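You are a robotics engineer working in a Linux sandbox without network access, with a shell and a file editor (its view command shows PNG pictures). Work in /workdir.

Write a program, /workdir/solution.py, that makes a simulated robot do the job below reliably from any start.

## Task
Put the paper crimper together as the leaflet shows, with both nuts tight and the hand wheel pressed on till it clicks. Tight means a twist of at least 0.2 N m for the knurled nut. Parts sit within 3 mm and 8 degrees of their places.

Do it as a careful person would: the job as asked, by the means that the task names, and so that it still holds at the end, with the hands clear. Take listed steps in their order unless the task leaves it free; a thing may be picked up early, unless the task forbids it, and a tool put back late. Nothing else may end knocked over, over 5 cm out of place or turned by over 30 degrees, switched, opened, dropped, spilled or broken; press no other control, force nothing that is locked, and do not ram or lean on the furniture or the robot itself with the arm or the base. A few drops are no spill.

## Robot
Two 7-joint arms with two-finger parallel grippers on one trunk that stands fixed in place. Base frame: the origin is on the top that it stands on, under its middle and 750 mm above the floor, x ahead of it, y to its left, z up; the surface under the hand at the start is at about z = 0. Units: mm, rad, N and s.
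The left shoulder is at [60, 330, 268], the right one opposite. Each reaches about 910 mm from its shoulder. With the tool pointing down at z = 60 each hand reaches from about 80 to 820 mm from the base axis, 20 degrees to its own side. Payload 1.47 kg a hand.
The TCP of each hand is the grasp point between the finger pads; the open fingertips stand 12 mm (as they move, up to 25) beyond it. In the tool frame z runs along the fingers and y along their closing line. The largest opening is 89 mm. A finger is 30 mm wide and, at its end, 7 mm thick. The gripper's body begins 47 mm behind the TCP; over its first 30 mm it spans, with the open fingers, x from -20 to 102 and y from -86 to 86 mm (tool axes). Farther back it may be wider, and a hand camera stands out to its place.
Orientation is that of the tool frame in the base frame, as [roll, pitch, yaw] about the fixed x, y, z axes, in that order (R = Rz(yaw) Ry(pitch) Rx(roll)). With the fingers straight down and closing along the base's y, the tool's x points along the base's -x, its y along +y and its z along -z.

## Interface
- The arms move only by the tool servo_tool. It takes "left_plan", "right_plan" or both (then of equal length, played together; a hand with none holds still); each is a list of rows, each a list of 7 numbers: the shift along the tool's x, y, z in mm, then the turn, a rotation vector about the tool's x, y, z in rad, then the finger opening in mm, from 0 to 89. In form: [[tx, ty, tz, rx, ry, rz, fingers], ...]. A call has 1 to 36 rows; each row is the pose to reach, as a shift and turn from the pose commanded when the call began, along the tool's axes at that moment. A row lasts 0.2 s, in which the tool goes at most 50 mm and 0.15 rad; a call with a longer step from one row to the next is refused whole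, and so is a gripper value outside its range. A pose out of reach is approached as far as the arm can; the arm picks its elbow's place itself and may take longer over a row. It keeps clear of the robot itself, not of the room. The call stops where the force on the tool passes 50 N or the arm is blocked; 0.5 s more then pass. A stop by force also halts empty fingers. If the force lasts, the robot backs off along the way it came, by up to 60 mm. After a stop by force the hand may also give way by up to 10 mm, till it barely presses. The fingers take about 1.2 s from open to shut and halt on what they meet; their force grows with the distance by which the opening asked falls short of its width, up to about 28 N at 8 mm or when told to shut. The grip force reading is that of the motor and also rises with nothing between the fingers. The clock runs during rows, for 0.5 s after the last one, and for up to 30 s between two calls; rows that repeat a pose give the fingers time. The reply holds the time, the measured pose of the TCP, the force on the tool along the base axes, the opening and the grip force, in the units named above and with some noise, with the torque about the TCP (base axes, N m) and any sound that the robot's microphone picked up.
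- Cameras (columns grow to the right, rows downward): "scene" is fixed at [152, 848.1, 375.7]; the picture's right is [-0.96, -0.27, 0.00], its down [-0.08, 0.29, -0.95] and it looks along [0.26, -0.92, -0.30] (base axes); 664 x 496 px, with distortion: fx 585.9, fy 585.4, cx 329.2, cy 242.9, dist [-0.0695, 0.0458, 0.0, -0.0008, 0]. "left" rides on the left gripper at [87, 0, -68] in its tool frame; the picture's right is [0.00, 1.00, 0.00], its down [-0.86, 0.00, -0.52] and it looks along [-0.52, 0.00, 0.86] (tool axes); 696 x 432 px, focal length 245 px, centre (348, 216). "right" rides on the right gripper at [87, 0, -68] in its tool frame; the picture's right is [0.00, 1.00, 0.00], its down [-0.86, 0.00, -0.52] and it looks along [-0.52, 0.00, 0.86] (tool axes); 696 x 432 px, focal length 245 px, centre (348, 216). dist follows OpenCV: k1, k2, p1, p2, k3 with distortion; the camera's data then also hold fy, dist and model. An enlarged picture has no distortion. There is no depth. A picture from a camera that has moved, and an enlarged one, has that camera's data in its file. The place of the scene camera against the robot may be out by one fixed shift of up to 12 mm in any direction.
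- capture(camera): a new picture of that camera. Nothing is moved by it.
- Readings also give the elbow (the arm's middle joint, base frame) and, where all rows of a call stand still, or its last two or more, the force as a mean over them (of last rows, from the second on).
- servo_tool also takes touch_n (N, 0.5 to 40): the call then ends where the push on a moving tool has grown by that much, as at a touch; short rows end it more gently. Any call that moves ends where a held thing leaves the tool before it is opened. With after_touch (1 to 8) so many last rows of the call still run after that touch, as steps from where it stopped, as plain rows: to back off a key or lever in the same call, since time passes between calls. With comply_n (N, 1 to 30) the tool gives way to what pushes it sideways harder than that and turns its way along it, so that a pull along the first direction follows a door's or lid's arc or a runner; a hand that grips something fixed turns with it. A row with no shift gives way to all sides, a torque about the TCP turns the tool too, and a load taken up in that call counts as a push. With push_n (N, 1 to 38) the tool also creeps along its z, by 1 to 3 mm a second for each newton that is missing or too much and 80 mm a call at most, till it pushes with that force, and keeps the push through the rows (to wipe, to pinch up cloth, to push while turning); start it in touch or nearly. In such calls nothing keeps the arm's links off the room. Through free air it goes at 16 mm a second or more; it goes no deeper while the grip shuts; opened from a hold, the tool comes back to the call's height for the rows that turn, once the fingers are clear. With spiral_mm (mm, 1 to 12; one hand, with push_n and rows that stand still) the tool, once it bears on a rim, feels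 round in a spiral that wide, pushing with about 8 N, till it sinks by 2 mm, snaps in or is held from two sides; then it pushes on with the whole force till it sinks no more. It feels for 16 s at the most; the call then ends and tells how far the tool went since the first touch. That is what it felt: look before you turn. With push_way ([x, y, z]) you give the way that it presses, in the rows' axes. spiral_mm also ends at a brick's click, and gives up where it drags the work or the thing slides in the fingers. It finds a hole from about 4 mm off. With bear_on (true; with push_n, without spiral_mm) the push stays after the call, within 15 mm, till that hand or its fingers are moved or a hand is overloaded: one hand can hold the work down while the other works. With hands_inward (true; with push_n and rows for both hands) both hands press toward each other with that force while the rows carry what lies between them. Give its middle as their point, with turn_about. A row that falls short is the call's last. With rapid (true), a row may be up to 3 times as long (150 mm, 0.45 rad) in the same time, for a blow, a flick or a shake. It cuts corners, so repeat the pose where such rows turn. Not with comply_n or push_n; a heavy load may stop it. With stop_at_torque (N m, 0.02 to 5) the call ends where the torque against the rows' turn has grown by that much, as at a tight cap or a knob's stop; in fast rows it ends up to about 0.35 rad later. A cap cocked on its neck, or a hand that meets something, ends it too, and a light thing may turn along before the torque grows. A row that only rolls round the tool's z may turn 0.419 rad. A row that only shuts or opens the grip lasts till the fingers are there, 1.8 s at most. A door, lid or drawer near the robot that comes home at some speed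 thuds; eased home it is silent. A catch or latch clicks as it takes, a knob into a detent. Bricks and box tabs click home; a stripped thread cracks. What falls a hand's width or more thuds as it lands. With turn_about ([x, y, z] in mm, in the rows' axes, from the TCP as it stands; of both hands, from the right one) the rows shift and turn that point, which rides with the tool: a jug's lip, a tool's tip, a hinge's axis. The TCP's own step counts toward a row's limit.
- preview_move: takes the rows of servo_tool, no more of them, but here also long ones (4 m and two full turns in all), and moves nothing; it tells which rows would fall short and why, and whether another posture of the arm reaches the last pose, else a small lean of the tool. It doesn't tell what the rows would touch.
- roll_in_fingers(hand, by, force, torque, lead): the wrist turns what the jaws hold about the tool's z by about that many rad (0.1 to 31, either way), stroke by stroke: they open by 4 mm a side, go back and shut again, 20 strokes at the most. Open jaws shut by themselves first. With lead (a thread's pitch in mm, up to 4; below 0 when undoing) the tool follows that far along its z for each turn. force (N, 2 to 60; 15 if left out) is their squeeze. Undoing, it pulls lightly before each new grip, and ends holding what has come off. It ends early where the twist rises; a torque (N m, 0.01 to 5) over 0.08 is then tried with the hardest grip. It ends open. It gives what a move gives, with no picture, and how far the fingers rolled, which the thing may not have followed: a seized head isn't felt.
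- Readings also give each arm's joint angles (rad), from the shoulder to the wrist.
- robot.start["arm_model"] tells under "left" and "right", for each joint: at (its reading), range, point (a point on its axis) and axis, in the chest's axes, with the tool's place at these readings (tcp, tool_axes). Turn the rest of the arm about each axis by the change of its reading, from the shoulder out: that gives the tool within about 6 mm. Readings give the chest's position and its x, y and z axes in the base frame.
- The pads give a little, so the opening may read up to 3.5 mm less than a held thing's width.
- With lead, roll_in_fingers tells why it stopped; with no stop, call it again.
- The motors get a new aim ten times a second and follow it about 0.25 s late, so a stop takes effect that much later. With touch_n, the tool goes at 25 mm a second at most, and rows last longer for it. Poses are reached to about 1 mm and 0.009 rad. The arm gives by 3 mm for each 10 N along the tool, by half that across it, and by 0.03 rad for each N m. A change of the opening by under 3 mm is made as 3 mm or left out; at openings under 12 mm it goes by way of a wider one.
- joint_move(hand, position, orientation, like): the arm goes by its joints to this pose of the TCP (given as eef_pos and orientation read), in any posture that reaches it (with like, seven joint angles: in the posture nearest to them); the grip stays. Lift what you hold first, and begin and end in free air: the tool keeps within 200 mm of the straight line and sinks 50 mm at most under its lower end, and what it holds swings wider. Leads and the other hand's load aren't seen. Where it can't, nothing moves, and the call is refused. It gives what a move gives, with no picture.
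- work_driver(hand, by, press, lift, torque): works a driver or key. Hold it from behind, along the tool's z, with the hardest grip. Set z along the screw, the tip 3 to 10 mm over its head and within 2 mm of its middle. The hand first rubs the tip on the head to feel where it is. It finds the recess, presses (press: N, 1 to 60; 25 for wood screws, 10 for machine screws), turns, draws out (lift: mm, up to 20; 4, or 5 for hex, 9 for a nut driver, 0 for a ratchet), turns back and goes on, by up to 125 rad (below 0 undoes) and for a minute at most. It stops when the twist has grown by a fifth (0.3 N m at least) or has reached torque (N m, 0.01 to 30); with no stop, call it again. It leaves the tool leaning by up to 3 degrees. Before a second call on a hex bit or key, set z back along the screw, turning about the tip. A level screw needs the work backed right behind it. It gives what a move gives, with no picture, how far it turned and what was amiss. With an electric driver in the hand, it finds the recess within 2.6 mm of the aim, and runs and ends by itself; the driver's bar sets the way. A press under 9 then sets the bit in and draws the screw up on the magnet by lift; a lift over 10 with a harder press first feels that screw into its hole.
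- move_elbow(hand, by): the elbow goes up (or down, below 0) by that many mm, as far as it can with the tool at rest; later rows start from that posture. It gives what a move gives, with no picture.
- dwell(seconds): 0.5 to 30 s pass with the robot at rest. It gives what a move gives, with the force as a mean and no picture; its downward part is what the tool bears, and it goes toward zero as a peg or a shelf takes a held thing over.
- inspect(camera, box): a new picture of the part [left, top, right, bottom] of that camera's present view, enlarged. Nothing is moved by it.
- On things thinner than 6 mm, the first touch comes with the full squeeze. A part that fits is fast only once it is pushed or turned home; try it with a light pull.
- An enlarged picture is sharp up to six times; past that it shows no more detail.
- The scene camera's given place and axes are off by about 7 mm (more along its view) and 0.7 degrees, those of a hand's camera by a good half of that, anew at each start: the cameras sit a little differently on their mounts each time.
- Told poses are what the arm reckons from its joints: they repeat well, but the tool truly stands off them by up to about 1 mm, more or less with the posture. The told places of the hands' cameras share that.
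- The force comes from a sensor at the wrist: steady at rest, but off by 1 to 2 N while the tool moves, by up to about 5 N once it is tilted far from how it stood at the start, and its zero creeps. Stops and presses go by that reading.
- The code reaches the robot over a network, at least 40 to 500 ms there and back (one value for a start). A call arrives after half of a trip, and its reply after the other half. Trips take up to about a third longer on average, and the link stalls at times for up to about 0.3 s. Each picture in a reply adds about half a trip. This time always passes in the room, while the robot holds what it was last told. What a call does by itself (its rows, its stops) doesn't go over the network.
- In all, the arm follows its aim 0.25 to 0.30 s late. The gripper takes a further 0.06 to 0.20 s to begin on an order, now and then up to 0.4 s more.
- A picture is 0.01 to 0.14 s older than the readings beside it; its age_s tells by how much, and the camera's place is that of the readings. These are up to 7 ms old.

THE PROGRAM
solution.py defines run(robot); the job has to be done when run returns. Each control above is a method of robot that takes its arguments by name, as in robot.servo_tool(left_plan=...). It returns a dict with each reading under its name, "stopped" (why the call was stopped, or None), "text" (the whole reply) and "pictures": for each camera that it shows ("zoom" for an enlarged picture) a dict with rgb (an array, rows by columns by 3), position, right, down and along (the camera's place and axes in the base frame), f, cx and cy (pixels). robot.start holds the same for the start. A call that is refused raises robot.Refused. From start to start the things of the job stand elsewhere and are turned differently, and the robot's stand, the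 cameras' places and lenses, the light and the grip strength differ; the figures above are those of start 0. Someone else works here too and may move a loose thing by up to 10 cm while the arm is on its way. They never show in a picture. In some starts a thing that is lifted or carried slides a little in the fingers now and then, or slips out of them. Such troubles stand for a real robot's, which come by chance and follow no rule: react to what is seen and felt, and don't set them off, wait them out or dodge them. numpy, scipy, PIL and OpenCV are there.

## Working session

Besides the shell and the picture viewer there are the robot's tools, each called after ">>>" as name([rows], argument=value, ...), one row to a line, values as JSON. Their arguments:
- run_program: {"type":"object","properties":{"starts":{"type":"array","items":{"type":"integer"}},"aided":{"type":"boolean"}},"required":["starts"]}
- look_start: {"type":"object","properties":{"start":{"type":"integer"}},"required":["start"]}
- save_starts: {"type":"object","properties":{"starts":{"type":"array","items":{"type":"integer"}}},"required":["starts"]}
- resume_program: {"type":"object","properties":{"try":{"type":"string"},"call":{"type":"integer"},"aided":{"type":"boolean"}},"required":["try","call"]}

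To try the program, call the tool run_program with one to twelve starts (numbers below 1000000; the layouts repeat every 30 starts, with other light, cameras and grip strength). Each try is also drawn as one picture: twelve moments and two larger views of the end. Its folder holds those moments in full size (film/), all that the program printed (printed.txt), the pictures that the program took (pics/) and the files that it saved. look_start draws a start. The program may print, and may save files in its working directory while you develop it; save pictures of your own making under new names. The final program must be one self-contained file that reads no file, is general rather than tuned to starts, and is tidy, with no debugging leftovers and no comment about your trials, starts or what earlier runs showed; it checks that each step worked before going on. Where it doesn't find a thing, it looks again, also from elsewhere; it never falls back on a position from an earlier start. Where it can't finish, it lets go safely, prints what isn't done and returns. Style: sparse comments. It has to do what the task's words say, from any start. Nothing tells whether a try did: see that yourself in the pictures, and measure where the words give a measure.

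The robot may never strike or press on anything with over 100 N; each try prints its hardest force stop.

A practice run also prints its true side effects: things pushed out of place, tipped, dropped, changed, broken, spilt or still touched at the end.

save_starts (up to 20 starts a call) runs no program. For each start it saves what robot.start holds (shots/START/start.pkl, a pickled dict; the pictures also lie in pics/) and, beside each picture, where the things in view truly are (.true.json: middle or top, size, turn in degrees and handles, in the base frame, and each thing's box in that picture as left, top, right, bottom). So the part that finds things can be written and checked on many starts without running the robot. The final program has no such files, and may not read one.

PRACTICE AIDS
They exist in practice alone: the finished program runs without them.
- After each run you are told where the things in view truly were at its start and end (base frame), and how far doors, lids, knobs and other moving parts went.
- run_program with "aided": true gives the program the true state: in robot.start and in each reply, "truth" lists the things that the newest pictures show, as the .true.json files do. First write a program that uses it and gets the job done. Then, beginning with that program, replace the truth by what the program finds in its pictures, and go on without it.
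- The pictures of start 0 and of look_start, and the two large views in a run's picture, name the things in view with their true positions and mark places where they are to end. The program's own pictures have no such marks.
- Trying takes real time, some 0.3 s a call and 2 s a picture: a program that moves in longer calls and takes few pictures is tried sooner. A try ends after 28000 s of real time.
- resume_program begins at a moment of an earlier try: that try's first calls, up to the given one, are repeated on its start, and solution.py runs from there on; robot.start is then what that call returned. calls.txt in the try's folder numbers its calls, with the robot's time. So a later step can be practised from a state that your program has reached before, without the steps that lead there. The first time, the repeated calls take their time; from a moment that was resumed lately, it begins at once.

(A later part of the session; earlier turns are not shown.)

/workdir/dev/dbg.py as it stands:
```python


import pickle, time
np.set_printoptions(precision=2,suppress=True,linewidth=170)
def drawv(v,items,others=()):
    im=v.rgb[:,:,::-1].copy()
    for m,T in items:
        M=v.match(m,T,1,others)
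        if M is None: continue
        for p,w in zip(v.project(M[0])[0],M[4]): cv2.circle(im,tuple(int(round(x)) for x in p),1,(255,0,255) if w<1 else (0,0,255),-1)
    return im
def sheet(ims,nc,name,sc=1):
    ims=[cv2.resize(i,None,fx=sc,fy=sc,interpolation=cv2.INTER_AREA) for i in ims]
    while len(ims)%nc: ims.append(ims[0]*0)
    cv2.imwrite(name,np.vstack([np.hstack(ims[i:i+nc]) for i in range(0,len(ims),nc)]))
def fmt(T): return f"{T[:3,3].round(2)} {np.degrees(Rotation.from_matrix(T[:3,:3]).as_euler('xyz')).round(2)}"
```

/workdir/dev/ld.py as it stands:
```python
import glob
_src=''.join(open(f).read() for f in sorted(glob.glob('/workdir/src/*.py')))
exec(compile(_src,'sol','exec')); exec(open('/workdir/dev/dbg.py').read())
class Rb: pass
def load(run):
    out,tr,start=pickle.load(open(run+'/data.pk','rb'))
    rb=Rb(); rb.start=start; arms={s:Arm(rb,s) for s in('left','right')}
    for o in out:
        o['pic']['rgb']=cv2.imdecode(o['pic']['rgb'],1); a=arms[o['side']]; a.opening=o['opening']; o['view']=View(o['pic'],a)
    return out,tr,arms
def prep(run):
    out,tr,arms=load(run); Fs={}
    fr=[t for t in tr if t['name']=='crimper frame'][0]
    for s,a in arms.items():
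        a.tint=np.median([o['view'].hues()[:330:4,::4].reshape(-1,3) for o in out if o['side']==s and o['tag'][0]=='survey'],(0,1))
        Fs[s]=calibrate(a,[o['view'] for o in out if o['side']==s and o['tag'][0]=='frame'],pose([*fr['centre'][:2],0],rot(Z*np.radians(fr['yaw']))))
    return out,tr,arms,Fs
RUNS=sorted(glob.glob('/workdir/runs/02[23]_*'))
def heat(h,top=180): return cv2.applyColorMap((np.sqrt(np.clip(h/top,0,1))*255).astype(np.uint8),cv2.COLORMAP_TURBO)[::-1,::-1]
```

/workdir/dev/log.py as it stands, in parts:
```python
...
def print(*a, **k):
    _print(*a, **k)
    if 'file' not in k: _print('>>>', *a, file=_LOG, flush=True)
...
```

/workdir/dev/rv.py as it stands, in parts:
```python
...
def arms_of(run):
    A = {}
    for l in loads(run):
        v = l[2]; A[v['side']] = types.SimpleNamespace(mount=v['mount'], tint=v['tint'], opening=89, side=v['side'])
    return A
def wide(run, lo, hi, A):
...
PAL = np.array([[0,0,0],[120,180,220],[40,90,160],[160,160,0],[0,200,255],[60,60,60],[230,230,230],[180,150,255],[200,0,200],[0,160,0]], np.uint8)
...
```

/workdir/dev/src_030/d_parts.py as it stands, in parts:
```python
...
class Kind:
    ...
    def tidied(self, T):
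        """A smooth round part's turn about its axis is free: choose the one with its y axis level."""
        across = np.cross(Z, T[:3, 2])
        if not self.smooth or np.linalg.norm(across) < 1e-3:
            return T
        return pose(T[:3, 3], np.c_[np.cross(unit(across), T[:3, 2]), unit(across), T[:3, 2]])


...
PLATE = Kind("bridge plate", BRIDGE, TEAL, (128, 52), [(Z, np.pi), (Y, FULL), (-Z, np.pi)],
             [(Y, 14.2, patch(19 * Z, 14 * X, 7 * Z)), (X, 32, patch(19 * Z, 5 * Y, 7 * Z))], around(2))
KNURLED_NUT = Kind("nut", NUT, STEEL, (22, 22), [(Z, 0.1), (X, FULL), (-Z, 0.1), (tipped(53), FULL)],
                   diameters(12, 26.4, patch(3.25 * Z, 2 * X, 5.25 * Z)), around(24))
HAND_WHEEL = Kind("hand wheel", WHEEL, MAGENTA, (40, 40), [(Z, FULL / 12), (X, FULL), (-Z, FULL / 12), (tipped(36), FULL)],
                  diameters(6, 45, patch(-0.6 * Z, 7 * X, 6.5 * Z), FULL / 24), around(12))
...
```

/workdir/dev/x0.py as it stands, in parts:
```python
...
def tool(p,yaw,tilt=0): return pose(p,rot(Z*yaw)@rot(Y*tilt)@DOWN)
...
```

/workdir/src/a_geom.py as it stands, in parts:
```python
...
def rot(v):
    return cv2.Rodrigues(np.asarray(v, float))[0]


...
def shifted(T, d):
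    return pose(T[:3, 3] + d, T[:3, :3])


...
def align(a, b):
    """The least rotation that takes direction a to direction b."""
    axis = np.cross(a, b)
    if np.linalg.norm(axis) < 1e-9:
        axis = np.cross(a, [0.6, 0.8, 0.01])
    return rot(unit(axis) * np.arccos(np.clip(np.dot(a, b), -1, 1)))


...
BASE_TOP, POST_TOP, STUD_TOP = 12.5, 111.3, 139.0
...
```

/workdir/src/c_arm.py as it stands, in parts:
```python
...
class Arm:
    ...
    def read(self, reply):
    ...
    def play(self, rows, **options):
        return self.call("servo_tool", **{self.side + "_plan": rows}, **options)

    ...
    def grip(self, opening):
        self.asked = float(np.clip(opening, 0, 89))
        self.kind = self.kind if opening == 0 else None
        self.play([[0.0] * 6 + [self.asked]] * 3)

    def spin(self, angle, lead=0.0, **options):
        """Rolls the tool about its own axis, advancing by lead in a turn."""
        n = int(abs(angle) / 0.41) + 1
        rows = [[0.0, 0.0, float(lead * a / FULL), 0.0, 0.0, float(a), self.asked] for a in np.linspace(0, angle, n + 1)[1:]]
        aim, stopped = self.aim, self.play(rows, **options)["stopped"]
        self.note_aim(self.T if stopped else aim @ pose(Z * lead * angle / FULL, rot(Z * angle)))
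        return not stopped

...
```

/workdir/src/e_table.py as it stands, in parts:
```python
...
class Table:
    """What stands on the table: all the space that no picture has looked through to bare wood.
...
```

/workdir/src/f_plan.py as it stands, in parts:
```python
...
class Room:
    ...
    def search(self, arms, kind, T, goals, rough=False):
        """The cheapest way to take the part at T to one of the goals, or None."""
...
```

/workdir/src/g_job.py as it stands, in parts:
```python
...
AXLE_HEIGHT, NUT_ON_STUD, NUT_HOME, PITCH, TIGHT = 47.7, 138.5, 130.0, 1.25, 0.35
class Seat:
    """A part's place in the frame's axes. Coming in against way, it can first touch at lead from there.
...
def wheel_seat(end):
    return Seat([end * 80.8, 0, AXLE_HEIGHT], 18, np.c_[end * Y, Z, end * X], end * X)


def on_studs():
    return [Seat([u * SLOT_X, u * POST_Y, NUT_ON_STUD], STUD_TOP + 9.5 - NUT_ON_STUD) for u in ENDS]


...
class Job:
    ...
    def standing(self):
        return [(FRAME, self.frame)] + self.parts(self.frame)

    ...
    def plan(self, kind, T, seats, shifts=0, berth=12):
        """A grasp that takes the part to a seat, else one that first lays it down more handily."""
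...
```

```bash
cd /workdir && grep -E 'locate nut|plan|picked|load|FAILED|release|>>>' runs/033_start69/log.txt | awk '/locate nut/{f=1} f' | cut -c1-170 | sed -n 1,64p
```

```text
#329 661s locate nut [ 226. -340.] -> [ 227.5 -336.    17.5][ -0.   0. 161.] up [-0. -0.  1.] 0.64 3
#329 661s plan right c1.9 w26 g13 30>30 seat
#337 684s picked ov 0.83 0.62 op 26.4 held [-0.1  0.  -0.1] F [ 1.  -0.4 -0.1]
#339 686s   load 0.78 [ 0.5  0.2 -0.3][ 0.2  0.5 -0. ] raw [ 1.6  0.2 -1.2] net [ 0.5  0.2 -0.3]
#343 694s   load 0.71 [-0.1 -0.   0.3][0.1 0.6 0. ] raw [ 0.9  0.2 -0.4] net [0.4 0.2 0. ]
#346 701s   release [-50.  -16.9 139.2][ -0.  -0. 150.] F [ 1.  -0.9  0.1] lean 29
#390 837s   release None F [ 0.5 -0.6  0.5] lean 0
#408 860s locate nut [ 378. -228.] -> [ 376.8 -224.5   17.4][ -0.  -0. 157.] up [-0. -0.  1.] 0.61 3
#408 860s plan right c1.0 w26 g13 0>0 seat
#417 887s pick FAILED it slipped out of the fingers 0.58
>>> nut: it slipped out of the fingers
#471 991s locate nut [ 418. -228.] -> [ 422.  -231.     8.2][  1. 180.   0.] up [-0.  0. -1.] 0.53 3
#471 991s plan right c2.6 w26 g13 0>0 [ 320.  -160.    18.5]
#479 1016s picked ov 0.73 0.47 op 26.8 held [ 0.1  0.  -0.3] F [ 0.9 -0.5 -0.6]
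#481 1019s   load 0.81 [ 0.   0.3 -0.5][ 0.1  0.3 -0.5] raw [ 0.6  0.3 -1.1] net [ 0.   0.3 -0.5]
#483 1026s   release [  20.4 -168.2   19.1][107. 144.   0.] F [ 0.7 -0.4  0.3] lean 1
#495 1043s locate nut [ 320. -160.] -> [ 319.6 -158.8   17. ][ 69. 166.  -0.] up [-0.  0. -1.] 0.54 3
#495 1043s plan right c2.4 w26 g13 0>0 [ 320.  -158.    18.5]
#503 1067s picked ov 0.72 0.57 op 26.8 held [-0.2  0.  -0.1] F [ 0.6 -0.6 -0.2]
#505 1069s   load 0.71 [-0.1  0.3 -0.5][0.  0.1 0.1] raw [ 0.3  0.3 -1. ] net [-0.1  0.3 -0.5]
#507 1076s   release [  20.6 -166.2   19.6][-141. -111.   -0.] F [ 1.  -0.6  0.2] lean 0
#519 1094s locate nut [ 320. -158.] -> [ 320.1 -156.8   17.1][-33. 177.   0.] up [-0. -0. -1.] 0.53 3
#519 1094s plan right c2.4 w26 g13 0>0 [ 320.  -156.    18.5]
#527 1119s picked ov 0.71 0.58 op 26.8 held [-0.4  0.  -0.1] F [ 0.9 -0.6 -0.3]
#529 1121s   load 0.78 [-0.2  0.3 -0.7][0.1 0.4 0. ] raw [ 0.5  0.3 -1.4] net [-0.2  0.3 -0.7]
#531 1128s   release [  21.  -165.    20.1][   2. -180.   -0.] F [ 0.8 -0.6 -0.2] lean 0
#543 1145s locate nut [ 320. -156.] -> [ 320.4 -156.7   17. ][ 19. 179.  -0.] up [-0. -0. -1.] 0.54 3
#543 1145s plan right c2.4 w26 g13 0>0 [ 320.  -156.    18.5]
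#551 1170s picked ov 0.72 0.58 op 26.0 held [ 0.1  0.  -0.2] F [ 0.5 -0.7 -0.1]
#553 1173s   load 0.80 [ 0.2  0.4 -0.6][-0.1  0.6 -0. ] raw [ 1.1  0.4 -1.5] net [ 0.2  0.4 -0.6]
#555 1180s   release [  21.2 -164.6   19.4][166.  71.  -0.] F [ 0.7 -0.6  0.1] lean 1
#567 1197s locate nut [ 320. -156.] -> [ 320.4 -156.5   17.2][ 52. 172.  -0.] up [-0. -0. -1.] 0.54 3
#567 1197s plan right c2.4 w26 g13 0>0 [ 320.  -156.    18.5]
#575 1222s picked ov 0.73 0.55 op 26.8 held [-0.1  0.  -0. ] F [ 1.  -0.4 -0.3]
#577 1228s   load 0.81 [ 0.2  0.3 -0.7][0.  0.7 0.1] raw [ 1.3  0.3 -1.8] net [ 0.2  0.3 -0.7]
#579 1236s   release [  21.3 -164.4   19.8][-92. 155.  -0.] F [ 0.6 -0.7 -0.3] lean 1
>>> nut: it does not come to lie handily
#591 1252s locate nut [ 320. -156.] -> [ 320.7 -155.9   17. ][ 28. 178.  -0.] up [-0.  0. -1.] 0.55 3
#591 1252s plan right c2.4 w26 g13 0>0 [ 320.  -156.    18.5]
#599 1276s picked ov 0.72 0.53 op 26.4 held [-0.6  0.   0.2] F [ 0.8 -0.1 -0.4]
#601 1280s set_down FAILED it slipped out of the fingers 
>>> nut: it slipped out of the fingers
#654 1380s locate nut [ 322. -158.] -> [ 321.6 -156.1   17.3][115. 139.  -0.] up [-0. -0. -1.] 0.53 3
#654 1380s plan right c2.4 w26 g13 0>0 [ 320.  -156.    18.5]
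#662 1404s picked ov 0.72 0.55 op 26.8 held [0.1 0.  0.3] F [ 0.4 -0.3 -0.3]
#664 1408s   load 0.80 [ 0.2  0.3 -0.7][0.1 0.7 0.1] raw [ 1.1  0.3 -1.6] net [ 0.2  0.3 -0.7]
#666 1416s   release [  21.5 -164.5   19.7][ 144. -108.    0.] F [ 0.8 -0.1 -0.2] lean 1
#678 1432s locate nut [ 320. -156.] -> [ 320.9 -155.9   17.2][ 87. 158.  -0.] up [-0. -0. -1.] 0.51 3
#678 1432s plan right c2.4 w26 g13 0>0 [ 320.  -156.    18.5]
#686 1456s picked ov 0.71 0.59 op 26.8 held [-0.2  0.   0.3] F [ 0.8 -0.2 -0.1]
#688 1459s   load 0.80 [ 0.3  0.3 -0.5][ 0.   0.5 -0. ] raw [ 1.3  0.3 -1.5] net [ 0.3  0.3 -0.5]
#690 1466s   release [  21.6 -164.1   19.9][178.  25.   0.] F [ 0.6 -0.3  0. ] lean 0
#702 1483s locate nut [ 320. -156.] -> [ 320.6 -155.6   17.1][ 83. 160.  -0.] up [-0.  0. -1.] 0.54 3
#702 1483s plan right c2.4 w26 g13 0>0 [ 320.  -156.    18.5]
#710 1510s picked ov 0.72 0.68 op 26.8 held [-0.8  0.   0.1] F [ 0.8 -0.1 -0.4]
#712 1512s   load 0.80 [ 0.3  0.3 -0.6][0.  0.6 0.2] raw [ 1.3  0.3 -1.5] net [ 0.3  0.3 -0.6]
#714 1519s   release [  22.1 -164.8   20.3][-142. -111.    0.] F [ 0.8 -0.1  0. ] lean 1
#726 1535s locate nut [ 320. -156.] -> [ 321.  -156.6   17.2][133. 121.  -0.] up [-0.  0. -1.] 0.53 3
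#726 1535s plan right c2.4 w26 g13 0>0 [ 320.  -156.    18.5]
#734 1561s picked ov 0.72 0.63 op 26.8 held [ 0.2  0.  -0.2] F [ 1.  -0.1  0.1]
#736 1562s   load 0.80 [-0.4  0.3 -0.9][ 0.2  0.4 -0. ] raw [ 0.2  0.3 -1.4] net [-0.4  0.3 -0.9]
#738 1570s   release [  21.6 -164.5   19.7][141. 111.   0.] F [ 0.9 -0.3 -0.2] lean 0
#750 1586s locate nut [ 320. -156.] -> [ 320.5 -156.2   17.2][ 99. 151.  -0.] up [-0.  0. -1.] 0.52 3
#750 1586s plan right c2.4 w26 g13 0>0 [ 320.  -156.    18.5]
```

```bash
cd /workdir/runs/033_start78 && ls pics | grep png | sed -n 16,42p | tr '\n' ' '; python - <<'EOF'
import cv2,numpy as np,glob
P=sorted(p for p in glob.glob('pics/*_right.png') if 85<int(p[5:8])<118); print(P)
ims=[cv2.imread(p) for p in P]
sel=[ims[0],ims[1],ims[-3],ims[-2],ims[-1],cv2.resize(cv2.imread('v0109_survey.png')[:,300:],(696,432))]
cv2.imwrite('/tmp/a.jpg',np.vstack([np.hstack(sel[:2]),np.hstack(sel[2:4]),np.hstack(sel[4:])]))
EOF
```

```text
035_right.png 037_right.png 040_right.png 042_right.png 045_right.png 046_zoom.png 048_right.png 049_zoom.png 052_right.png 053_zoom.png 055_right.png 056_zoom.png 059_right.png 060_zoom.png 062_right.png 063_zoom.png 065_right.png 066_zoom.png 071_zoom.png 084_left.png 087_left.png 089_left.png 092_left.png 094_left.png 095_zoom.png 097_left.png 098_zoom.png ['pics/110_right.png', 'pics/112_right.png', 'pics/115_right.png', 'pics/117_right.png']
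```

View /tmp/a.jpg

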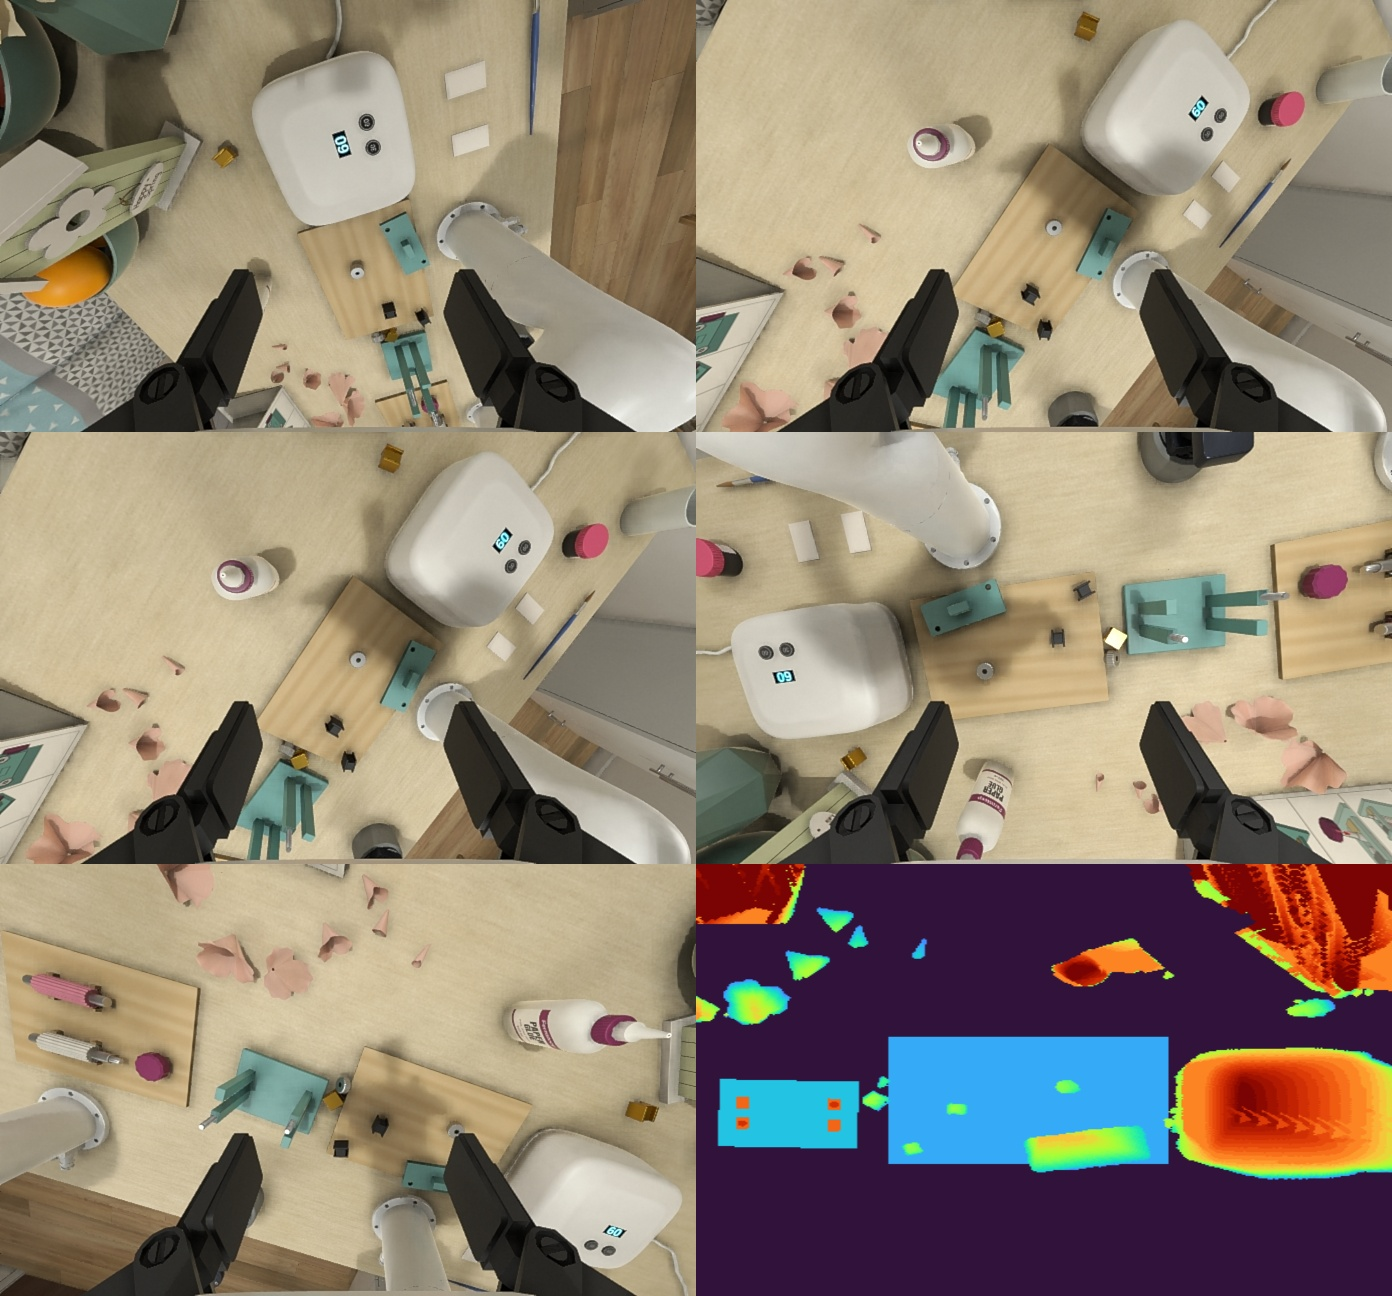

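```bash
cd /workdir && python - <<'EOF'
import glob,re
for f in sorted(glob.glob('runs/033_*/log.txt')+glob.glob('runs/030_*/log.txt')):
    L=open(f).read().split('\n')
    for i,l in enumerate(L):
        if l.startswith('>>>') and 'slipped' in l:
            prev=[x for x in L[max(0,i-6):i] if ' ! ' in x and ('thud' in x or 'op 0' in x or 'op 1.' in x)]
            loc=[x for x in L[:i] if ' locate ' in x][-1]; nxt=[x for x in L[i:] if ' locate ' in x][:1]
            g=lambda s: re.search(r'-> (\[[^\]]*\])',s).group(1)
            print(f[5:8],f[14:16],l[4:8],[x for x in L[i-3:i] if 'FAILED' in x][-1].split()[2],g(loc), re.sub(r"\{.*\}",'',prev[0]).split('!')[1][:45] if prev else '-', '=>',g(nxt[0]) if nxt else '')
EOF
```

```text
030 60 nut: pick [ 326.8 -225.8   18.9]  servo_tool  [ 328.3 -226.   121.8] F [-0.3 - => [ 328.9 -224.7   18.7]
030 60 hand pick [319.5 159.2  23.9] - => [313.4 152.2  23.8]
030 60 hand pick [313.4 152.2  23.8] - => [310.2 114.2  23.7]
030 60 hand pick [309.8  98.2  18.6]  servo_tool  [309.3  99.8 105.5] F [-0.7  0.4 => [312.2  96.5  18.3]
030 73 bear insert [ 327.4 -255.6   22. ]  joint_move  [ 331.5 -216.6  296.1] F [-0.4   => [ 331.1 -218.4   22.4]
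030 73 hand insert [198.  168.9  24.4]  joint_move  [295.1  71.6 259.7] F [-0.2  0.7 => 
030 78 brid pick [ 183.2 -347.3    7.5]  servo_tool  [ 192.1 -345.9  230.2] F [ 0.2 - => [ 184.3 -344.5    7.9]
033 60 nut: set_down [ 319.4 -229.8   17.7]  joint_move  [ 317.7 -229.3  280. ] F [-0.7 - => [ 319.9 -228.9   18. ]
033 60 nut: pick [ 322.1 -228.2   18. ]  servo_tool  [ 320.8 -227.3  278. ] F [-1.  - => [ 320.6 -227.8   17.9]
033 60 nut: pick [ 322.4 -228.    17.8]  servo_tool  [ 320.4 -227.4  159.7] F [-1.1   => [ 331.2 -244.5   18.3]
033 60 nut: pick [ 319.3 -175.1   17.6]  servo_tool  [ 320.  -174.9  166.7] F [-1.3   => [ 306.8 -151.9   18. ]
033 60 nut: pick [ 322.1 -172.9   17.9]  servo_tool  [ 320.9 -171.1  173.8] F [-0.5   => [391.3 -81.7   8.6]
033 60 nut: pick [ 320.1 -174.5   17.5]  servo_tool  [ 321.2 -174.6  104.9] F [-1.6 - => [ 322.4 -177.1   17.7]
033 60 nut: set_down [ 320.6 -178.4   18.1]  joint_move  [ 320.3 -178.2  277.3] F [-1.5 - => [ 321.3 -178.    17.8]
033 60 nut: pick [ 320.2 -178.1   17.7]  servo_tool  [ 318.8 -176.6  125. ] F [-1.9 - => [ 320.4 -176.2   17.9]
033 60 nut: pick [ 320.4 -176.2   17.9]  servo_tool  [ 319.  -175.1  126. ] F [-1.7 - => [ 320.3 -176.3   17.7]
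033 60 nut: set_down [ 319.9 -178.    17.7]  joint_move  [ 319.2 -178.2  283.3] F [-2.4 - => [ 320.4 -180.2   17.8]
033 60 nut: set_down [ 321.8 -182.5   18.3]  joint_move  [ 339.5 -176.4  279. ] F [-2.3 - => [ 317.5 -190.5   18. ]
033 63 hand pick [349.4 220.7  24.7] - => [331.  206.3  24.5]
033 66 nut: pick [ 325.9 -420.3   17.4]  servo_tool  [ 324.7 -420.6  183.4] F [-0.3 - => [ 355.3 -444.7   12.9]
033 66 nut: pick [ 320.4 -301.5   21.1]  servo_tool  [ 312.6 -290.1  170.6] F [ 0.1 - => [ 306.3 -332.6   19.8]
033 69 nut: pick [ 376.8 -224.5   17.4]  servo_tool  [ 375.1 -225.4  204.4] F [ 0.7 - => [ 422.  -231.     8.2]
033 69 nut: set_down [ 320.7 -155.9   17. ]  joint_move  [ 321.7 -157.2  278.3] F [ 0.9 - => [ 321.6 -156.1   17.3]
033 69 nut: pick [ 320.6 -156.6   17.2]  servo_tool  [ 320.2 -156.3  215.3] F [ 0.7 - => [ 320.5 -156.6   17.2]
033 69 nut: set_down [ 320.2 -155.5   17.1]  servo_tool  [ 319.8 -156.5   81.7] F [ 1.2 - => [ 320.2 -155.9   16.9]
033 69 nut: pick [ 320.1 -155.6   16.9]  servo_tool  [ 318.7 -156.1  132. ] F [ 1.4 - => [ 318.6 -156.5   17.3]
033 69 nut: pick [ 320.8 -156.6   17. ]  servo_tool  [ 321.2 -157.8  278. ] F [ 1.2 - => [ 320.5 -155.4   17.2]
033 69 nut: pick [ 320.2 -156.1   17.1]  servo_tool  [ 318.8 -157.1  208.4] F [ 1.6 - => [ 353.2 -147.4   20.3]
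033 69 hand pick [222.8 197.3  23.2]  servo_tool  [227.7 207.1 239. ] F [-0.4 -1.4 => [222.  196.7  23.5]
033 73 bear pick [ 314.6 -289.3   21.9]  servo_tool  [ 315.4 -285.4  282.9] F [ 0.4 - => [ 316.6 -287.9   20.8]
033 73 bear insert [ 327.7 -254.6   22.4]  joint_move  [ 330.9 -249.3  286.2] F [-0.3   => [ 330.1 -250.    22.1]
033 78 bear pick [ 391.9 -420.8   12.8]  servo_tool  [ 397.2 -423.   263. ] F [-0.1   => [ 416.  -596.4   12.2]
```

```bash
cd /workdir/runs/033_start78 && sed -n 108,124p calls.txt | cut -c1-200; ls pics | grep png | awk -F_ '$1>=125 && $1<=150' | tr '\n' ' '; cat > /tmp/b.py <<'EOF'
exec(open('/workdir/dev/rv.py').read())
run='/workdir/runs/033_start78'
A=arms_of('/workdir/runs/030_start78')
V=wide(run,100,150,A)
for v in V: print(v.n,v.arm.side,v.tool[:3,3],v.tool[:3,2].round(2),v.tool[:3,0].round(2))
R=[v for v in V if v.arm.side=='right']
sel=[R[0]]+R[-3:]
cv2.imwrite('/tmp/a.jpg',np.vstack([np.hstack([v.rgb[:,:,::-1],PAL[v.colours]]) for v in sel[:3]]))
EOF
python /tmp/b.py
```

```text
108 169.0 s capture
109 169.1 s inspect
110 173.8 s joint_move
111 173.9 s capture
112 174.0 s inspect
113 176.3 s joint_move
114 176.3 s capture
115 176.4 s inspect
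116 180.3 s joint_move
117 180.4 s capture
118 180.5 s inspect
119 185.6 s joint_move
120 187.6 s servo_tool
121 189.8 s servo_tool
122 189.8 s inspect
123 191.7 s servo_tool
124 196.6 s joint_move
126_right.png 127_zoom.png 130_right.png 131_zoom.png 133_right.png 134_zoom.png 136_right.png 137_zoom.png 140_right.png 141_zoom.png 145_zoom.png 149_right.png 150_zoom.png 101 left [227.7 -66.1 274.7] [-0.  -0.1 -1. ] [-0.4 -0.9  0.1]
104 left [264.1 -65.7 275. ] [ 0.  -0.1 -1. ] [ 0.4 -0.9  0.1]
110 right [ 258.8 -543.   324.2] [-0.1 -0.1 -1. ] [-0.3 -0.9  0.1]
112 right [ 378.6 -327.4  312.3] [ 0.  -0.3 -0.9] [ 0.6 -0.8  0.3]
115 right [ 264.  -213.7  304.8] [-0.4  0.  -0.9] [-0.9  0.1  0.4]
117 right [ 355.8 -127.9  312.9] [ 0.2  0.1 -1. ] [0.9 0.3 0.2]
120 right [287.5 -39.4 275.1] [ 0.1 -0.  -1. ] [ 0.9 -0.4  0.1]
123 right [209.8 -62.4 279.4] [ 0.2 -0.1 -1. ] [-0.  -1.   0.1]
126 right [225.5  23.3 275.5] [-0.   0.1 -1. ] [-0.4  0.9  0.1]
130 right [261.4  23.  275.2] [ 0.   0.1 -1. ] [0.4 0.9 0.1]
133 right [ 358.8 -655.   274.4] [-0. -0. -1.] [-0.7 -0.7  0. ]
136 right [ 440.2 -678.1  277.7] [-0.1 -0.  -1. ] [-0.1 -1.   0. ]
140 right [ 482.5 -538.   276.4] [ 0.1 -0.  -1. ] [0.8 0.5 0. ]
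149 right [ 387.1 -673.4  274.5] [ 0. -0. -1.] [-0.3 -0.9  0. ]
```

View /tmp/a.jpg

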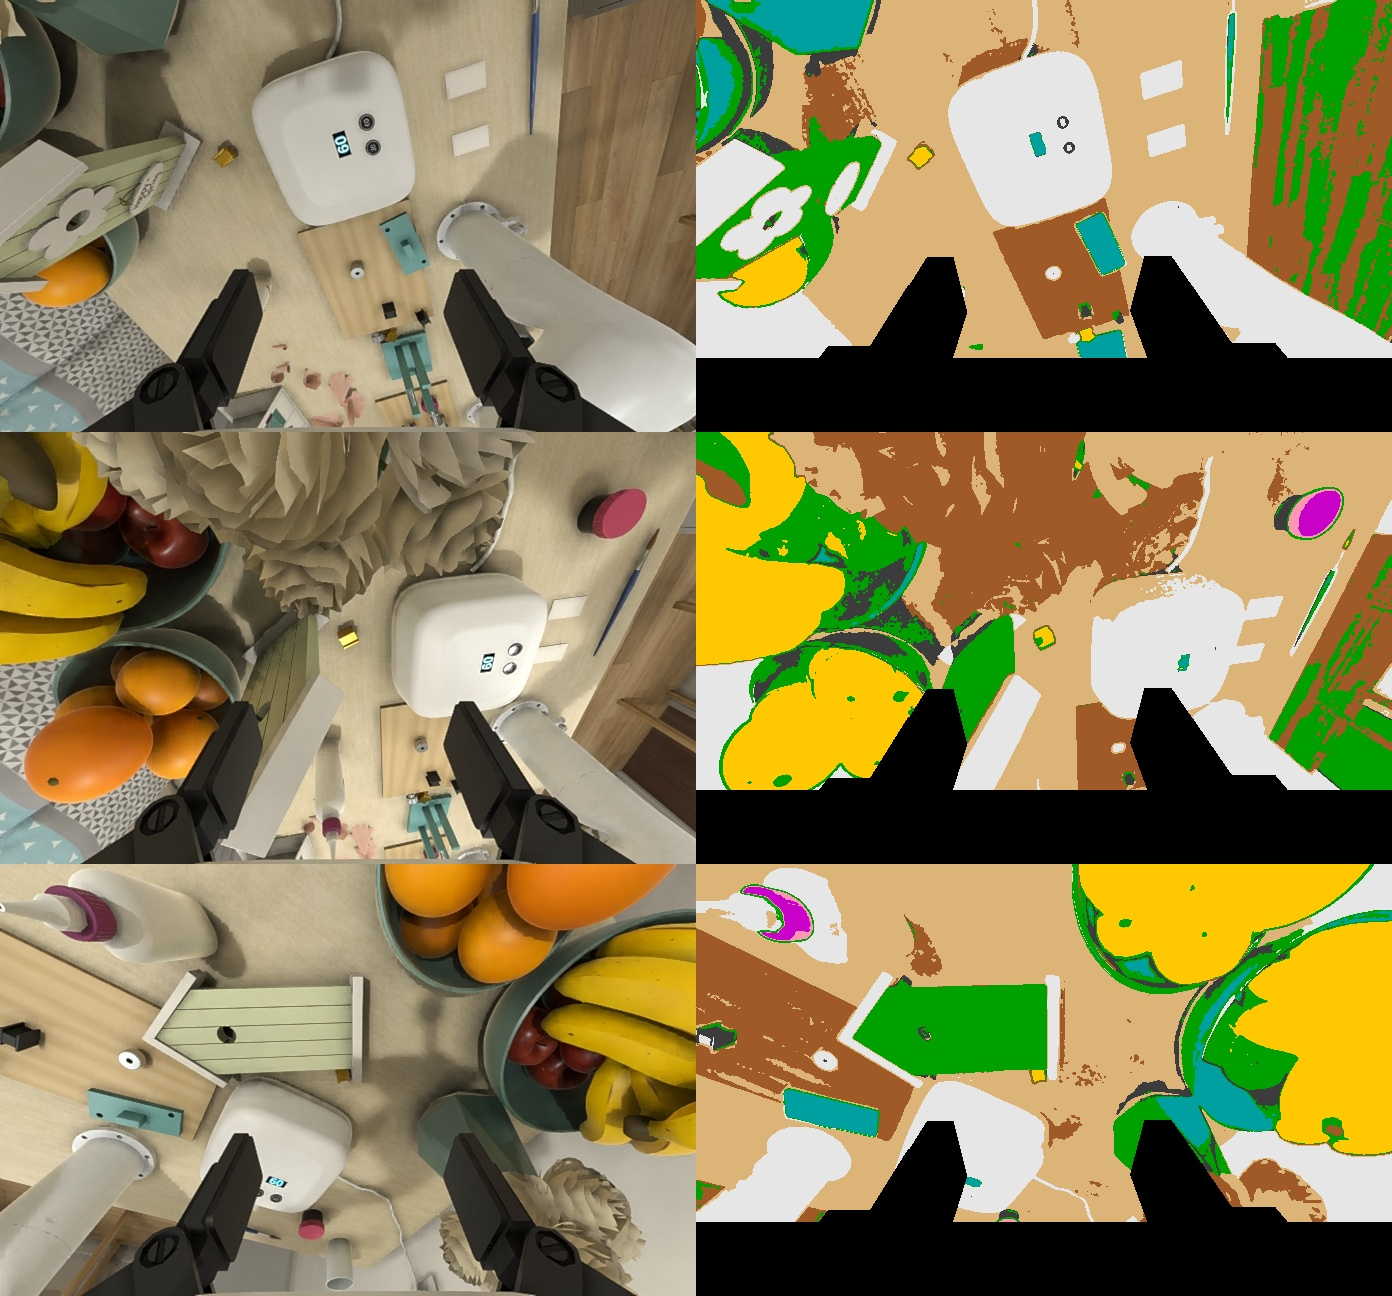

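```bash
cd /workdir && cat > dev/t10.py <<'EOF'
exec(open('/workdir/dev/ld.py').read())
np.set_printoptions(precision=1,suppress=True)
def lean(P): return round(np.degrees(np.arccos(np.clip(-P[2,2],-1,1))))
out,tr,arms,Fs=prep(RUNS[0])
job=Job.__new__(Job); job.arms=list(arms.values()); job.frame=Fs['right']; job.built=[]; job.clicked=False
vs=[o['view'] for o in out if o['tag'][0]=='survey']; job.table=Table(vs)
job.table.bare[:, :, 120:330][:,100:230]=2
job.built=[(PLATE,Seat(Z*POST_TOP,1))]
def show(k,T,seats):
    txt=''
    for it in range(4):
        pl=job.plan(k,T,seats,it)
        if pl is None: txt+=' NONE'; break
        txt+=f" | {"ROUGH "*pl.rough}{pl.arm.side[0]} c{pl.cost:.1f} w{pl.width:.0f} {lean(T@pl.tool)}>{lean(pl.goal.T@pl.tool)}"
        if pl.goal.seat: txt+=' seat'; break
        txt+=f" up{pl.goal.T[2,:3].round(1)}"; T=k.tidied(pl.goal.T)
    return txt
import sys
for k,seats in ((KNURLED_NUT,on_studs()),(HAND_WHEEL,[wheel_seat(1)]),(PLATE,[Seat(Z * POST_TOP, STUD_TOP - POST_TOP)])):
  if k is PLATE: job.built=[]
  for up,_ in k.rests[1:]:
    for dz in (0,-1.5):
        T=k.tidied(shifted(k.standing(rot(Z*0.3)@align(up,Z),np.array([320,-230,9.])),Z*dz))
        print(k.name,up,dz,show(k,T,seats),flush=True)
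EOF
OMP_NUM_THREADS=1 timeout 560 python dev/t10.py
```

```text
nut [1. 0. 0.] 0  | l c6.0 w26 30>60 seat
nut [1. 0. 0.] -1.5  | l c6.2 w26 30>60 seat
nut [-0. -0. -1.] 0  | r c5.0 w26 60>30 up[-0.5 -0.9  0. ] | r c2.7 w26 30>60 seat
nut [-0. -0. -1.] -1.5  | r c2.6 w26 0>0 up[ 0.  0. -1.] | r c5.0 w26 60>30 up[-0.9  0.5  0. ] | r c2.7 w26 30>60 seat
nut [0.8 0.  0.6] 0  | r c1.7 w26 0>53 seat
nut [0.8 0.  0.6] -1.5  | r c1.7 w26 0>53 seat
hand wheel [1. 0. 0.] 0  | r c3.4 w45 17>17 seat
hand wheel [1. 0. 0.] -1.5  | r c3.6 w45 17>17 seat
hand wheel [-0. -0. -1.] 0  | r c3.5 w45 30>61 up[-0. -1.  0.] | r c2.9 w45 17>17 seat
hand wheel [-0. -0. -1.] -1.5  | r c3.6 w45 30>61 up[-0. -1.  0.] | r c2.9 w45 17>17 seat
hand wheel [0.6 0.  0.8] 0  | r c3.6 w45 46>18 seat
hand wheel [0.6 0.  0.8] -1.5  | r c3.8 w45 46>18 seat
bridge plate [0. 1. 0.] 0  | r c2.7 w32 38>52 seat
bridge plate [0. 1. 0.] -1.5  | r c2.7 w32 38>52 seat
bridge plate [-0. -0. -1.] 0  NONE
bridge plate [-0. -0. -1.] -1.5  NONE
```

```bash
cd /workdir && for s in 80 72; do echo == $s; grep -B7 -A6 '>>> nut: the nut did' runs/033_start$s/log.txt | cut -c1-220; done; for s in 68 69; do echo == $s; grep -B4 -A2 '>>> bearing' runs/033_start$s/log.txt | cut -c1-190; done; echo; grep -h -E 'ASKEW|NOT SEEN|ODD|reseat' runs/033_*/log.txt | cut -c1-150 | head -30
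```

```text
== 80
#479 902s   frame 0.55 [-0.  -0.5 -0.1][ 0.1  0.3 -0.4] n 213
#513 981s     ! servo_tool {'stopped': 'in row 5 (rithe commanded pose is '} [234.1  23.4 152.4] F [0.6 0.9 0.1] op 26.0
#516 1032s     ! roll_in_fingers {'fingers rolled': 7.994, 'strokes': 6} [232.9  23.8 150.5] F [0.2 0.2 0.2] op 39.5
#517 1080s     ! roll_in_fingers {'fingers rolled': 7.994, 'strokes': 6} [233.1  23.6 147.5] F [0.1 0.2 0.2] op 39.5
#518 1136s     ! roll_in_fingers {'fingers rolled': 7.994, 'strokes': 6} [233.2  24.3 145.5] F [0.2 0.2 0.5] op 40.9
#518 1136s   release None F [0.2 0.2 0.5] lean 1
#521 1141s tighten FAILED the nut did not come tight 
>>> nut: the nut did not come tight
#521 1141s tighten
#525 1146s   frame 0.60 [ 0.  -0.   0.1][ 0.   0.1 -0. ] n 212
#527 1216s     ! roll_in_fingers {'fingers rolled': 6.981, 'strokes': 9} [233.5  24.1 151. ] F [0.6 0.  0.2] op 40.5
#528 1228s     ! roll_in_fingers {'stopped': 'the twist at the wrist rose to the torque asked for', 'fingers rolled': 0.017, 'strokes': 2} [233.6  24.1 150.8] F [0.4 0.  0.2] op 39.5
#528 1228s   release None F [0.4 0.  0.2] lean 0
#533 1235s frame 0.67 [-0.3  0.2  0.1][ 0.1 -0.2  0.2] n 227
== 72
#335 583s   frame 0.70 [-1.1 -0.4  0.2][ 0.1 -0.2  0.1] n 125
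#369 663s     ! servo_tool {'stopped': 'in row 11 (r the commanded pose is'} [239.9 -60.3 153.3] F [-0.5  1.   1.1] op 26.0
#372 726s     ! roll_in_fingers {'fingers rolled': 5.568, 'strokes': 6} [239.5 -61.1 151.3] F [ 1.  -1.7 -0.2] op 61.2
#373 795s     ! roll_in_fingers {'fingers rolled': 7.994, 'strokes': 7} [240.8 -61.6 157.7] F [ 0.4 -0.1  0.3] op 88.4
#374 848s     ! roll_in_fingers {'fingers rolled': 7.994, 'strokes': 5} [239.3 -61.  155.5] F [ 0.1 -0.1  0.2] op 40.0
#374 848s   release None F [ 0.1 -0.1  0.2] lean 2
#377 853s tighten FAILED the nut did not come tight 
>>> nut: the nut did not come tight
#377 853s tighten
#381 858s   frame 0.66 [0.1 0.3 0.2][ 0.  -0.  -0.2] n 209
#383 885s     ! roll_in_fingers {'stopped': 'the twist at the wrist rose to the torque asked for', 'fingers rolled': 1.204, 'strokes': 4} [239.8 -60.4 153. ] F [ 0.7 -0.1  0.2] op 40.8
#383 885s   release None F [ 0.7 -0.1  0.2] lean 0
#388 892s frame 0.67 [ 1.3 -0.2 -0.7][ 0. -0. -0.] n 329
#391 895s frame 0.70 [ 0.  -1.1  0.1][-0.3  0.3 -0. ] n 255
== 68
#92 155s     ! servo_tool {'head pan, tilt': [-0.023, 1.087]} [ 259.5 -367.4  278.8] F [ 0.1 -0.3  0. ] op 32.8
#93 158s     ! servo_tool {'head pan, tilt': [-0.023, 1.087]} [ 260.1 -367.4   96.1] F [ 0.3 -0.3  0.1] op 32.8
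#95 161s     ! servo_tool {'stopped': 'in row 13 (rmuch as was asked; the', 'head pan, tilt': [-0.023, 1.087]} [ 260.7 -366.7   50.3] F [ 0.1 -0.1  1.7] op 32.8
#95 161s pick FAILED something is in the fingers' way 0.89
>>> bearing block: something is in the fingers' way
#96 164s   ! servo_tool {'head pan, tilt': [-0.023, 1.087]} [ 261.5 -366.1  278.3] F [ 0.1 -0.4  0.1] op 32.8
#97 166s   ! joint_move {'head pan, tilt': [-0.023, 1.087]} [ 240.9 -464.3  283. ] F [-0.1  0.   0.1] op 32.8
== 69
#81 166s SEATED bearing block ov 0.75 0.78 [-0.1  0.1 -0.2] tilt 0.013 [0.78, 0.78]
#90 181s locate bearing block [ 276. -338.] -> [ 277.4 -337.3   20.5][ -0.  -0. -15.] up [ 0. -0.  1.] 0.72 3
#90 181s plan right c3.1 w20 g13 23>22 seat
#98 204s pick FAILED the fingers did not close on it 0.81
>>> bearing block: the fingers did not close on it
#108 217s locate bearing block [ 276. -338.] -> [ 272.3 -338.7   22.5][ 55. 104. 107.] up [ 0.2  1.  -0.1] 0.00 3
#117 230s locate bearing block [ 350. -286.] -> [ 350.7 -284.8   21.1][  0.   0. 166.] up [0. 0. 1.] 0.76 3

#195 366s ASKEW top roller ov 0.88 0.76 [ 2.3  0.3 -1.4] tilt 0.001 [0.76, 0.3, 0.3, 0.52]
#195 366s reseat
#263 477s NOT SEEN bearing block ov 0.97 0.08 [ 0.4 -0.   5.5] tilt 0.005 [0.07, 0.08]
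#266 480s NOT SEEN bearing block ov 0.97 0.15 [ 2.2 -0.5  8.6] tilt 0.005 [0.12, 0.15]
#269 487s NOT SEEN bearing block ov 0.97 0.11 [ 1.8 -0.6  7.6] tilt 0.008 [0.04, 0.11]
#272 491s NOT SEEN bearing block ov 0.97 0.09 [ 0.5 -0.   7.6] tilt 0.000 [0.07, 0.09]
#192 332s ASKEW top roller ov 0.89 0.72 [ 2.5 -0.2 -1.7] tilt 0.001 [0.72, 0.25, 0.21, 0.71]
#192 332s reseat
```

```bash
cd /workdir && cat > dev/stats.py <<'EOF'
import glob,re,sys,collections
import numpy as np
np.set_printoptions(precision=2,suppress=True,linewidth=200)
S=collections.defaultdict(list); N=[]
for f in sorted(glob.glob(f'/workdir/runs/{sys.argv[1]}_*/log.txt')):
    L=open(f).read().split('\n'); P=[]; touches=collections.Counter(); cur=None
    for l in L:
        m=re.search(r'(SEATED|ASKEW) (.*) ov (\S+) (\S+) \[([^\]]*)\] tilt (\S+)',l)
        if m: S[m[2]].append([float(m[3]),float(m[4]),*map(float,m[5].split()),float(m[6])])
        m=re.search(r'press \[.*\] F \[.*\] (\S+) M',l)
        if m: P.append(m[1])
        if "'heard': 'snap'" in l or 'click' in l: P.append('SNAP')
        m=re.search(r'frame (\S+) .* n (\d+)',l)
        if m and m[1][0]=='0': N.append((float(m[1]),int(m[2])))
        m=re.search(r'locate (\w+)',l)
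        if m: cur=m[1][:3]
        if 'as was asked' in l: touches[cur]+=1
    print(f.split('/')[-2][4:],' '.join(P),dict(touches),L[-2].split('real')[-1])
for k,v in S.items():
    v=np.array(v); print(k,len(v),'min',v.min(0),'max',v.max(0))
N=np.array(N); print('frame score pct',np.percentile(N[:,0],[0,1,5,50]),'n',np.percentile(N[:,1],[0,1,5,50]))
EOF
python dev/stats.py 033; grep -h -c 'frame  \[' runs/033_*/log.txt | tr '\n' ' '
```

```text
start60 1.1 3.1 4.6 7.3 11.3 15.2 16.6 SNAP 12.2 {'bea': 1, 'nut': 4}  7166 cpu 541
start63 1.3 4.1 7.6 10.6 14.3 17.9 SNAP 10.9 {'han': 5}  2528 cpu 95
start65 2.9 5.9 7.9 9.8 13.1 15.0 18.8 20.0 18.0 SNAP 11.8 {'bea': 8, 'han': 5}  2620 cpu 89
start66 6.5 8.6 12.0 15.7 17.5 SNAP 10.0 {'nut': 1, 'han': 3}  2649 cpu 99
start68 3.1 6.5 8.9 10.7 14.4 18.5 SNAP 11.1 {'bea': 1, 'top': 3, 'han': 2}  2142 cpu 71
start69 2.6 4.2 5.6 9.4 12.5 16.6 18.6 SNAP 12.4 {'nut': 2, 'han': 5}  7920 cpu 550
start71 2.3 4.4 6.2 10.0 13.2 15.1 17.9 18.6 SNAP 12.7 {'nut': 4}  2053 cpu 70
start72 8.8 12.2 15.7 19.4 SNAP 7.1 {'top': 1}  2399 cpu 61
start73 3.5 5.5 6.7 10.3 15.4 17.7 SNAP 13.6 {'pre': 1}  3027 cpu 105
start74 1.4 4.6 5.2 8.4 11.3 16.2 18.4 SNAP 12.6 {'han': 1}  2077 cpu 76
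start78  {'bea': 2}  801 cpu 53
start80 4.4 5.7 9.6 12.1 14.5 16.4 SNAP 8.7 {'pre': 3}  2672 cpu 83
bearing block 22 min [ 0.52  0.76 -1.   -0.5  -1.8   0.  ] max [ 0.76  0.87  0.7   0.5  -0.    0.01]
drive roller 11 min [ 0.83  0.7  -1.7  -0.5  -0.7   0.  ] max [ 0.92  0.79  1.4   0.5  -0.2   0.01]
top roller 13 min [ 0.73  0.71 -1.8  -0.7  -1.8   0.  ] max [ 0.89  0.84  2.5   0.5  -1.2   0.01]
pressure block 22 min [ 0.66  0.73 -0.6  -0.2  -1.8   0.  ] max [0.98 0.87 0.6  0.5  0.1  0.02]
bridge plate 11 min [ 0.98  0.71 -0.9  -0.8  -0.6   0.  ] max [0.99 0.79 0.8  0.9  0.1  0.01]
nut 22 min [ 0.65  0.51 -0.7  -0.4  -1.2   0.  ] max [0.75 0.72 0.8  0.7  0.7  0.01]
hand wheel 11 min [ 0.66  0.47 -0.6  -1.4  -2.    0.  ] max [0.91 0.69 0.8  1.1  3.4  0.03]
frame score pct [0.4  0.48 0.54 0.66] n [ 72.    86.08 137.55 362.  ]
2 2 2 5 2 2 0 2 0 1 0 3 
```

```bash
cd /workdir && grep -n -A6 ' tighten$' runs/033_start71/log.txt | cut -c1-170 | head -9; grep -n roll_in runs/033_start71/calls.txt; cat > dev/x_twist.py <<'EOF'

def run(robot):
    arms = [Arm(robot, s) for s in ('left', 'right')]
    arm = min(arms, key=lambda a: a.T[2, 3])
    arm.asked = arm.opening
    np.set_printoptions(precision=3, suppress=True)
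    print(arm.side, arm.T[:3, 3], arm.opening, arm.joints[6])
    for rnd in range(3):
        arm.grip(36); arm.spin(-2.6 - arm.joints[6]); print('open', arm.torque); arm.grip(0); print('shut', arm.torque, arm.opening)
        if rnd == 0:
            arm.spin(-1.5, PITCH); print('undone', arm.torque); arm.grip(36); arm.spin(-2.6 - arm.joints[6]); arm.grip(0)
        row = []
        for k in range(34 if rnd == 0 else 10):
            arm.spin(0.08, PITCH); row.append(arm.torque[2])
        print(np.array(row), arm.opening, arm.force)
    arm.grip(36); arm.spin(-2.6 - arm.joints[6]); arm.grip(0)
    rows = [[0, 0, 0, 0, 0, 0.04 * k, 0] for k in range(1, 30)]
    r = arm.play(rows, stop_at_torque=0.25); print(r['text'][-900:])
EOF
dev/mk dev/x_twist.py
```

```text
115:#384 704s tighten
116-#388 709s   frame 0.63 [-0.1 -0.  -0.3][ 0.  -0.3 -0.7] n 138
117-#422 793s     ! servo_tool {'stopped': 'in row 8 (rithe commanded pose is '} [288.4 -55.8 153.6] F [ 0.7  0.4 -0.3] op 25.8
118-#425 809s     ! roll_in_fingers {'stopped': 'the twist at the wrist rose to the torque asked for', 'fingers rolled': 0.297, 'strokes': 2} [288.6 -56.2 153.2] F [-0.4 
119-#425 809s   release None F [-0.4 -0.1 -0.2] lean 0
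120-#430 819s frame 0.58 [-0.1 -1.  -0.1][-0.   0.1  0.2] n 302
121-#433 824s frame 0.66 [0.5 1.2 0.1][ 0.2  0.2 -0.1] n 276
--
132:#463 884s tighten
425:425 809.0 s roll_in_fingers
504:504 990.8 s roll_in_fingers
519:519 1028.5 s roll_in_fingers
```

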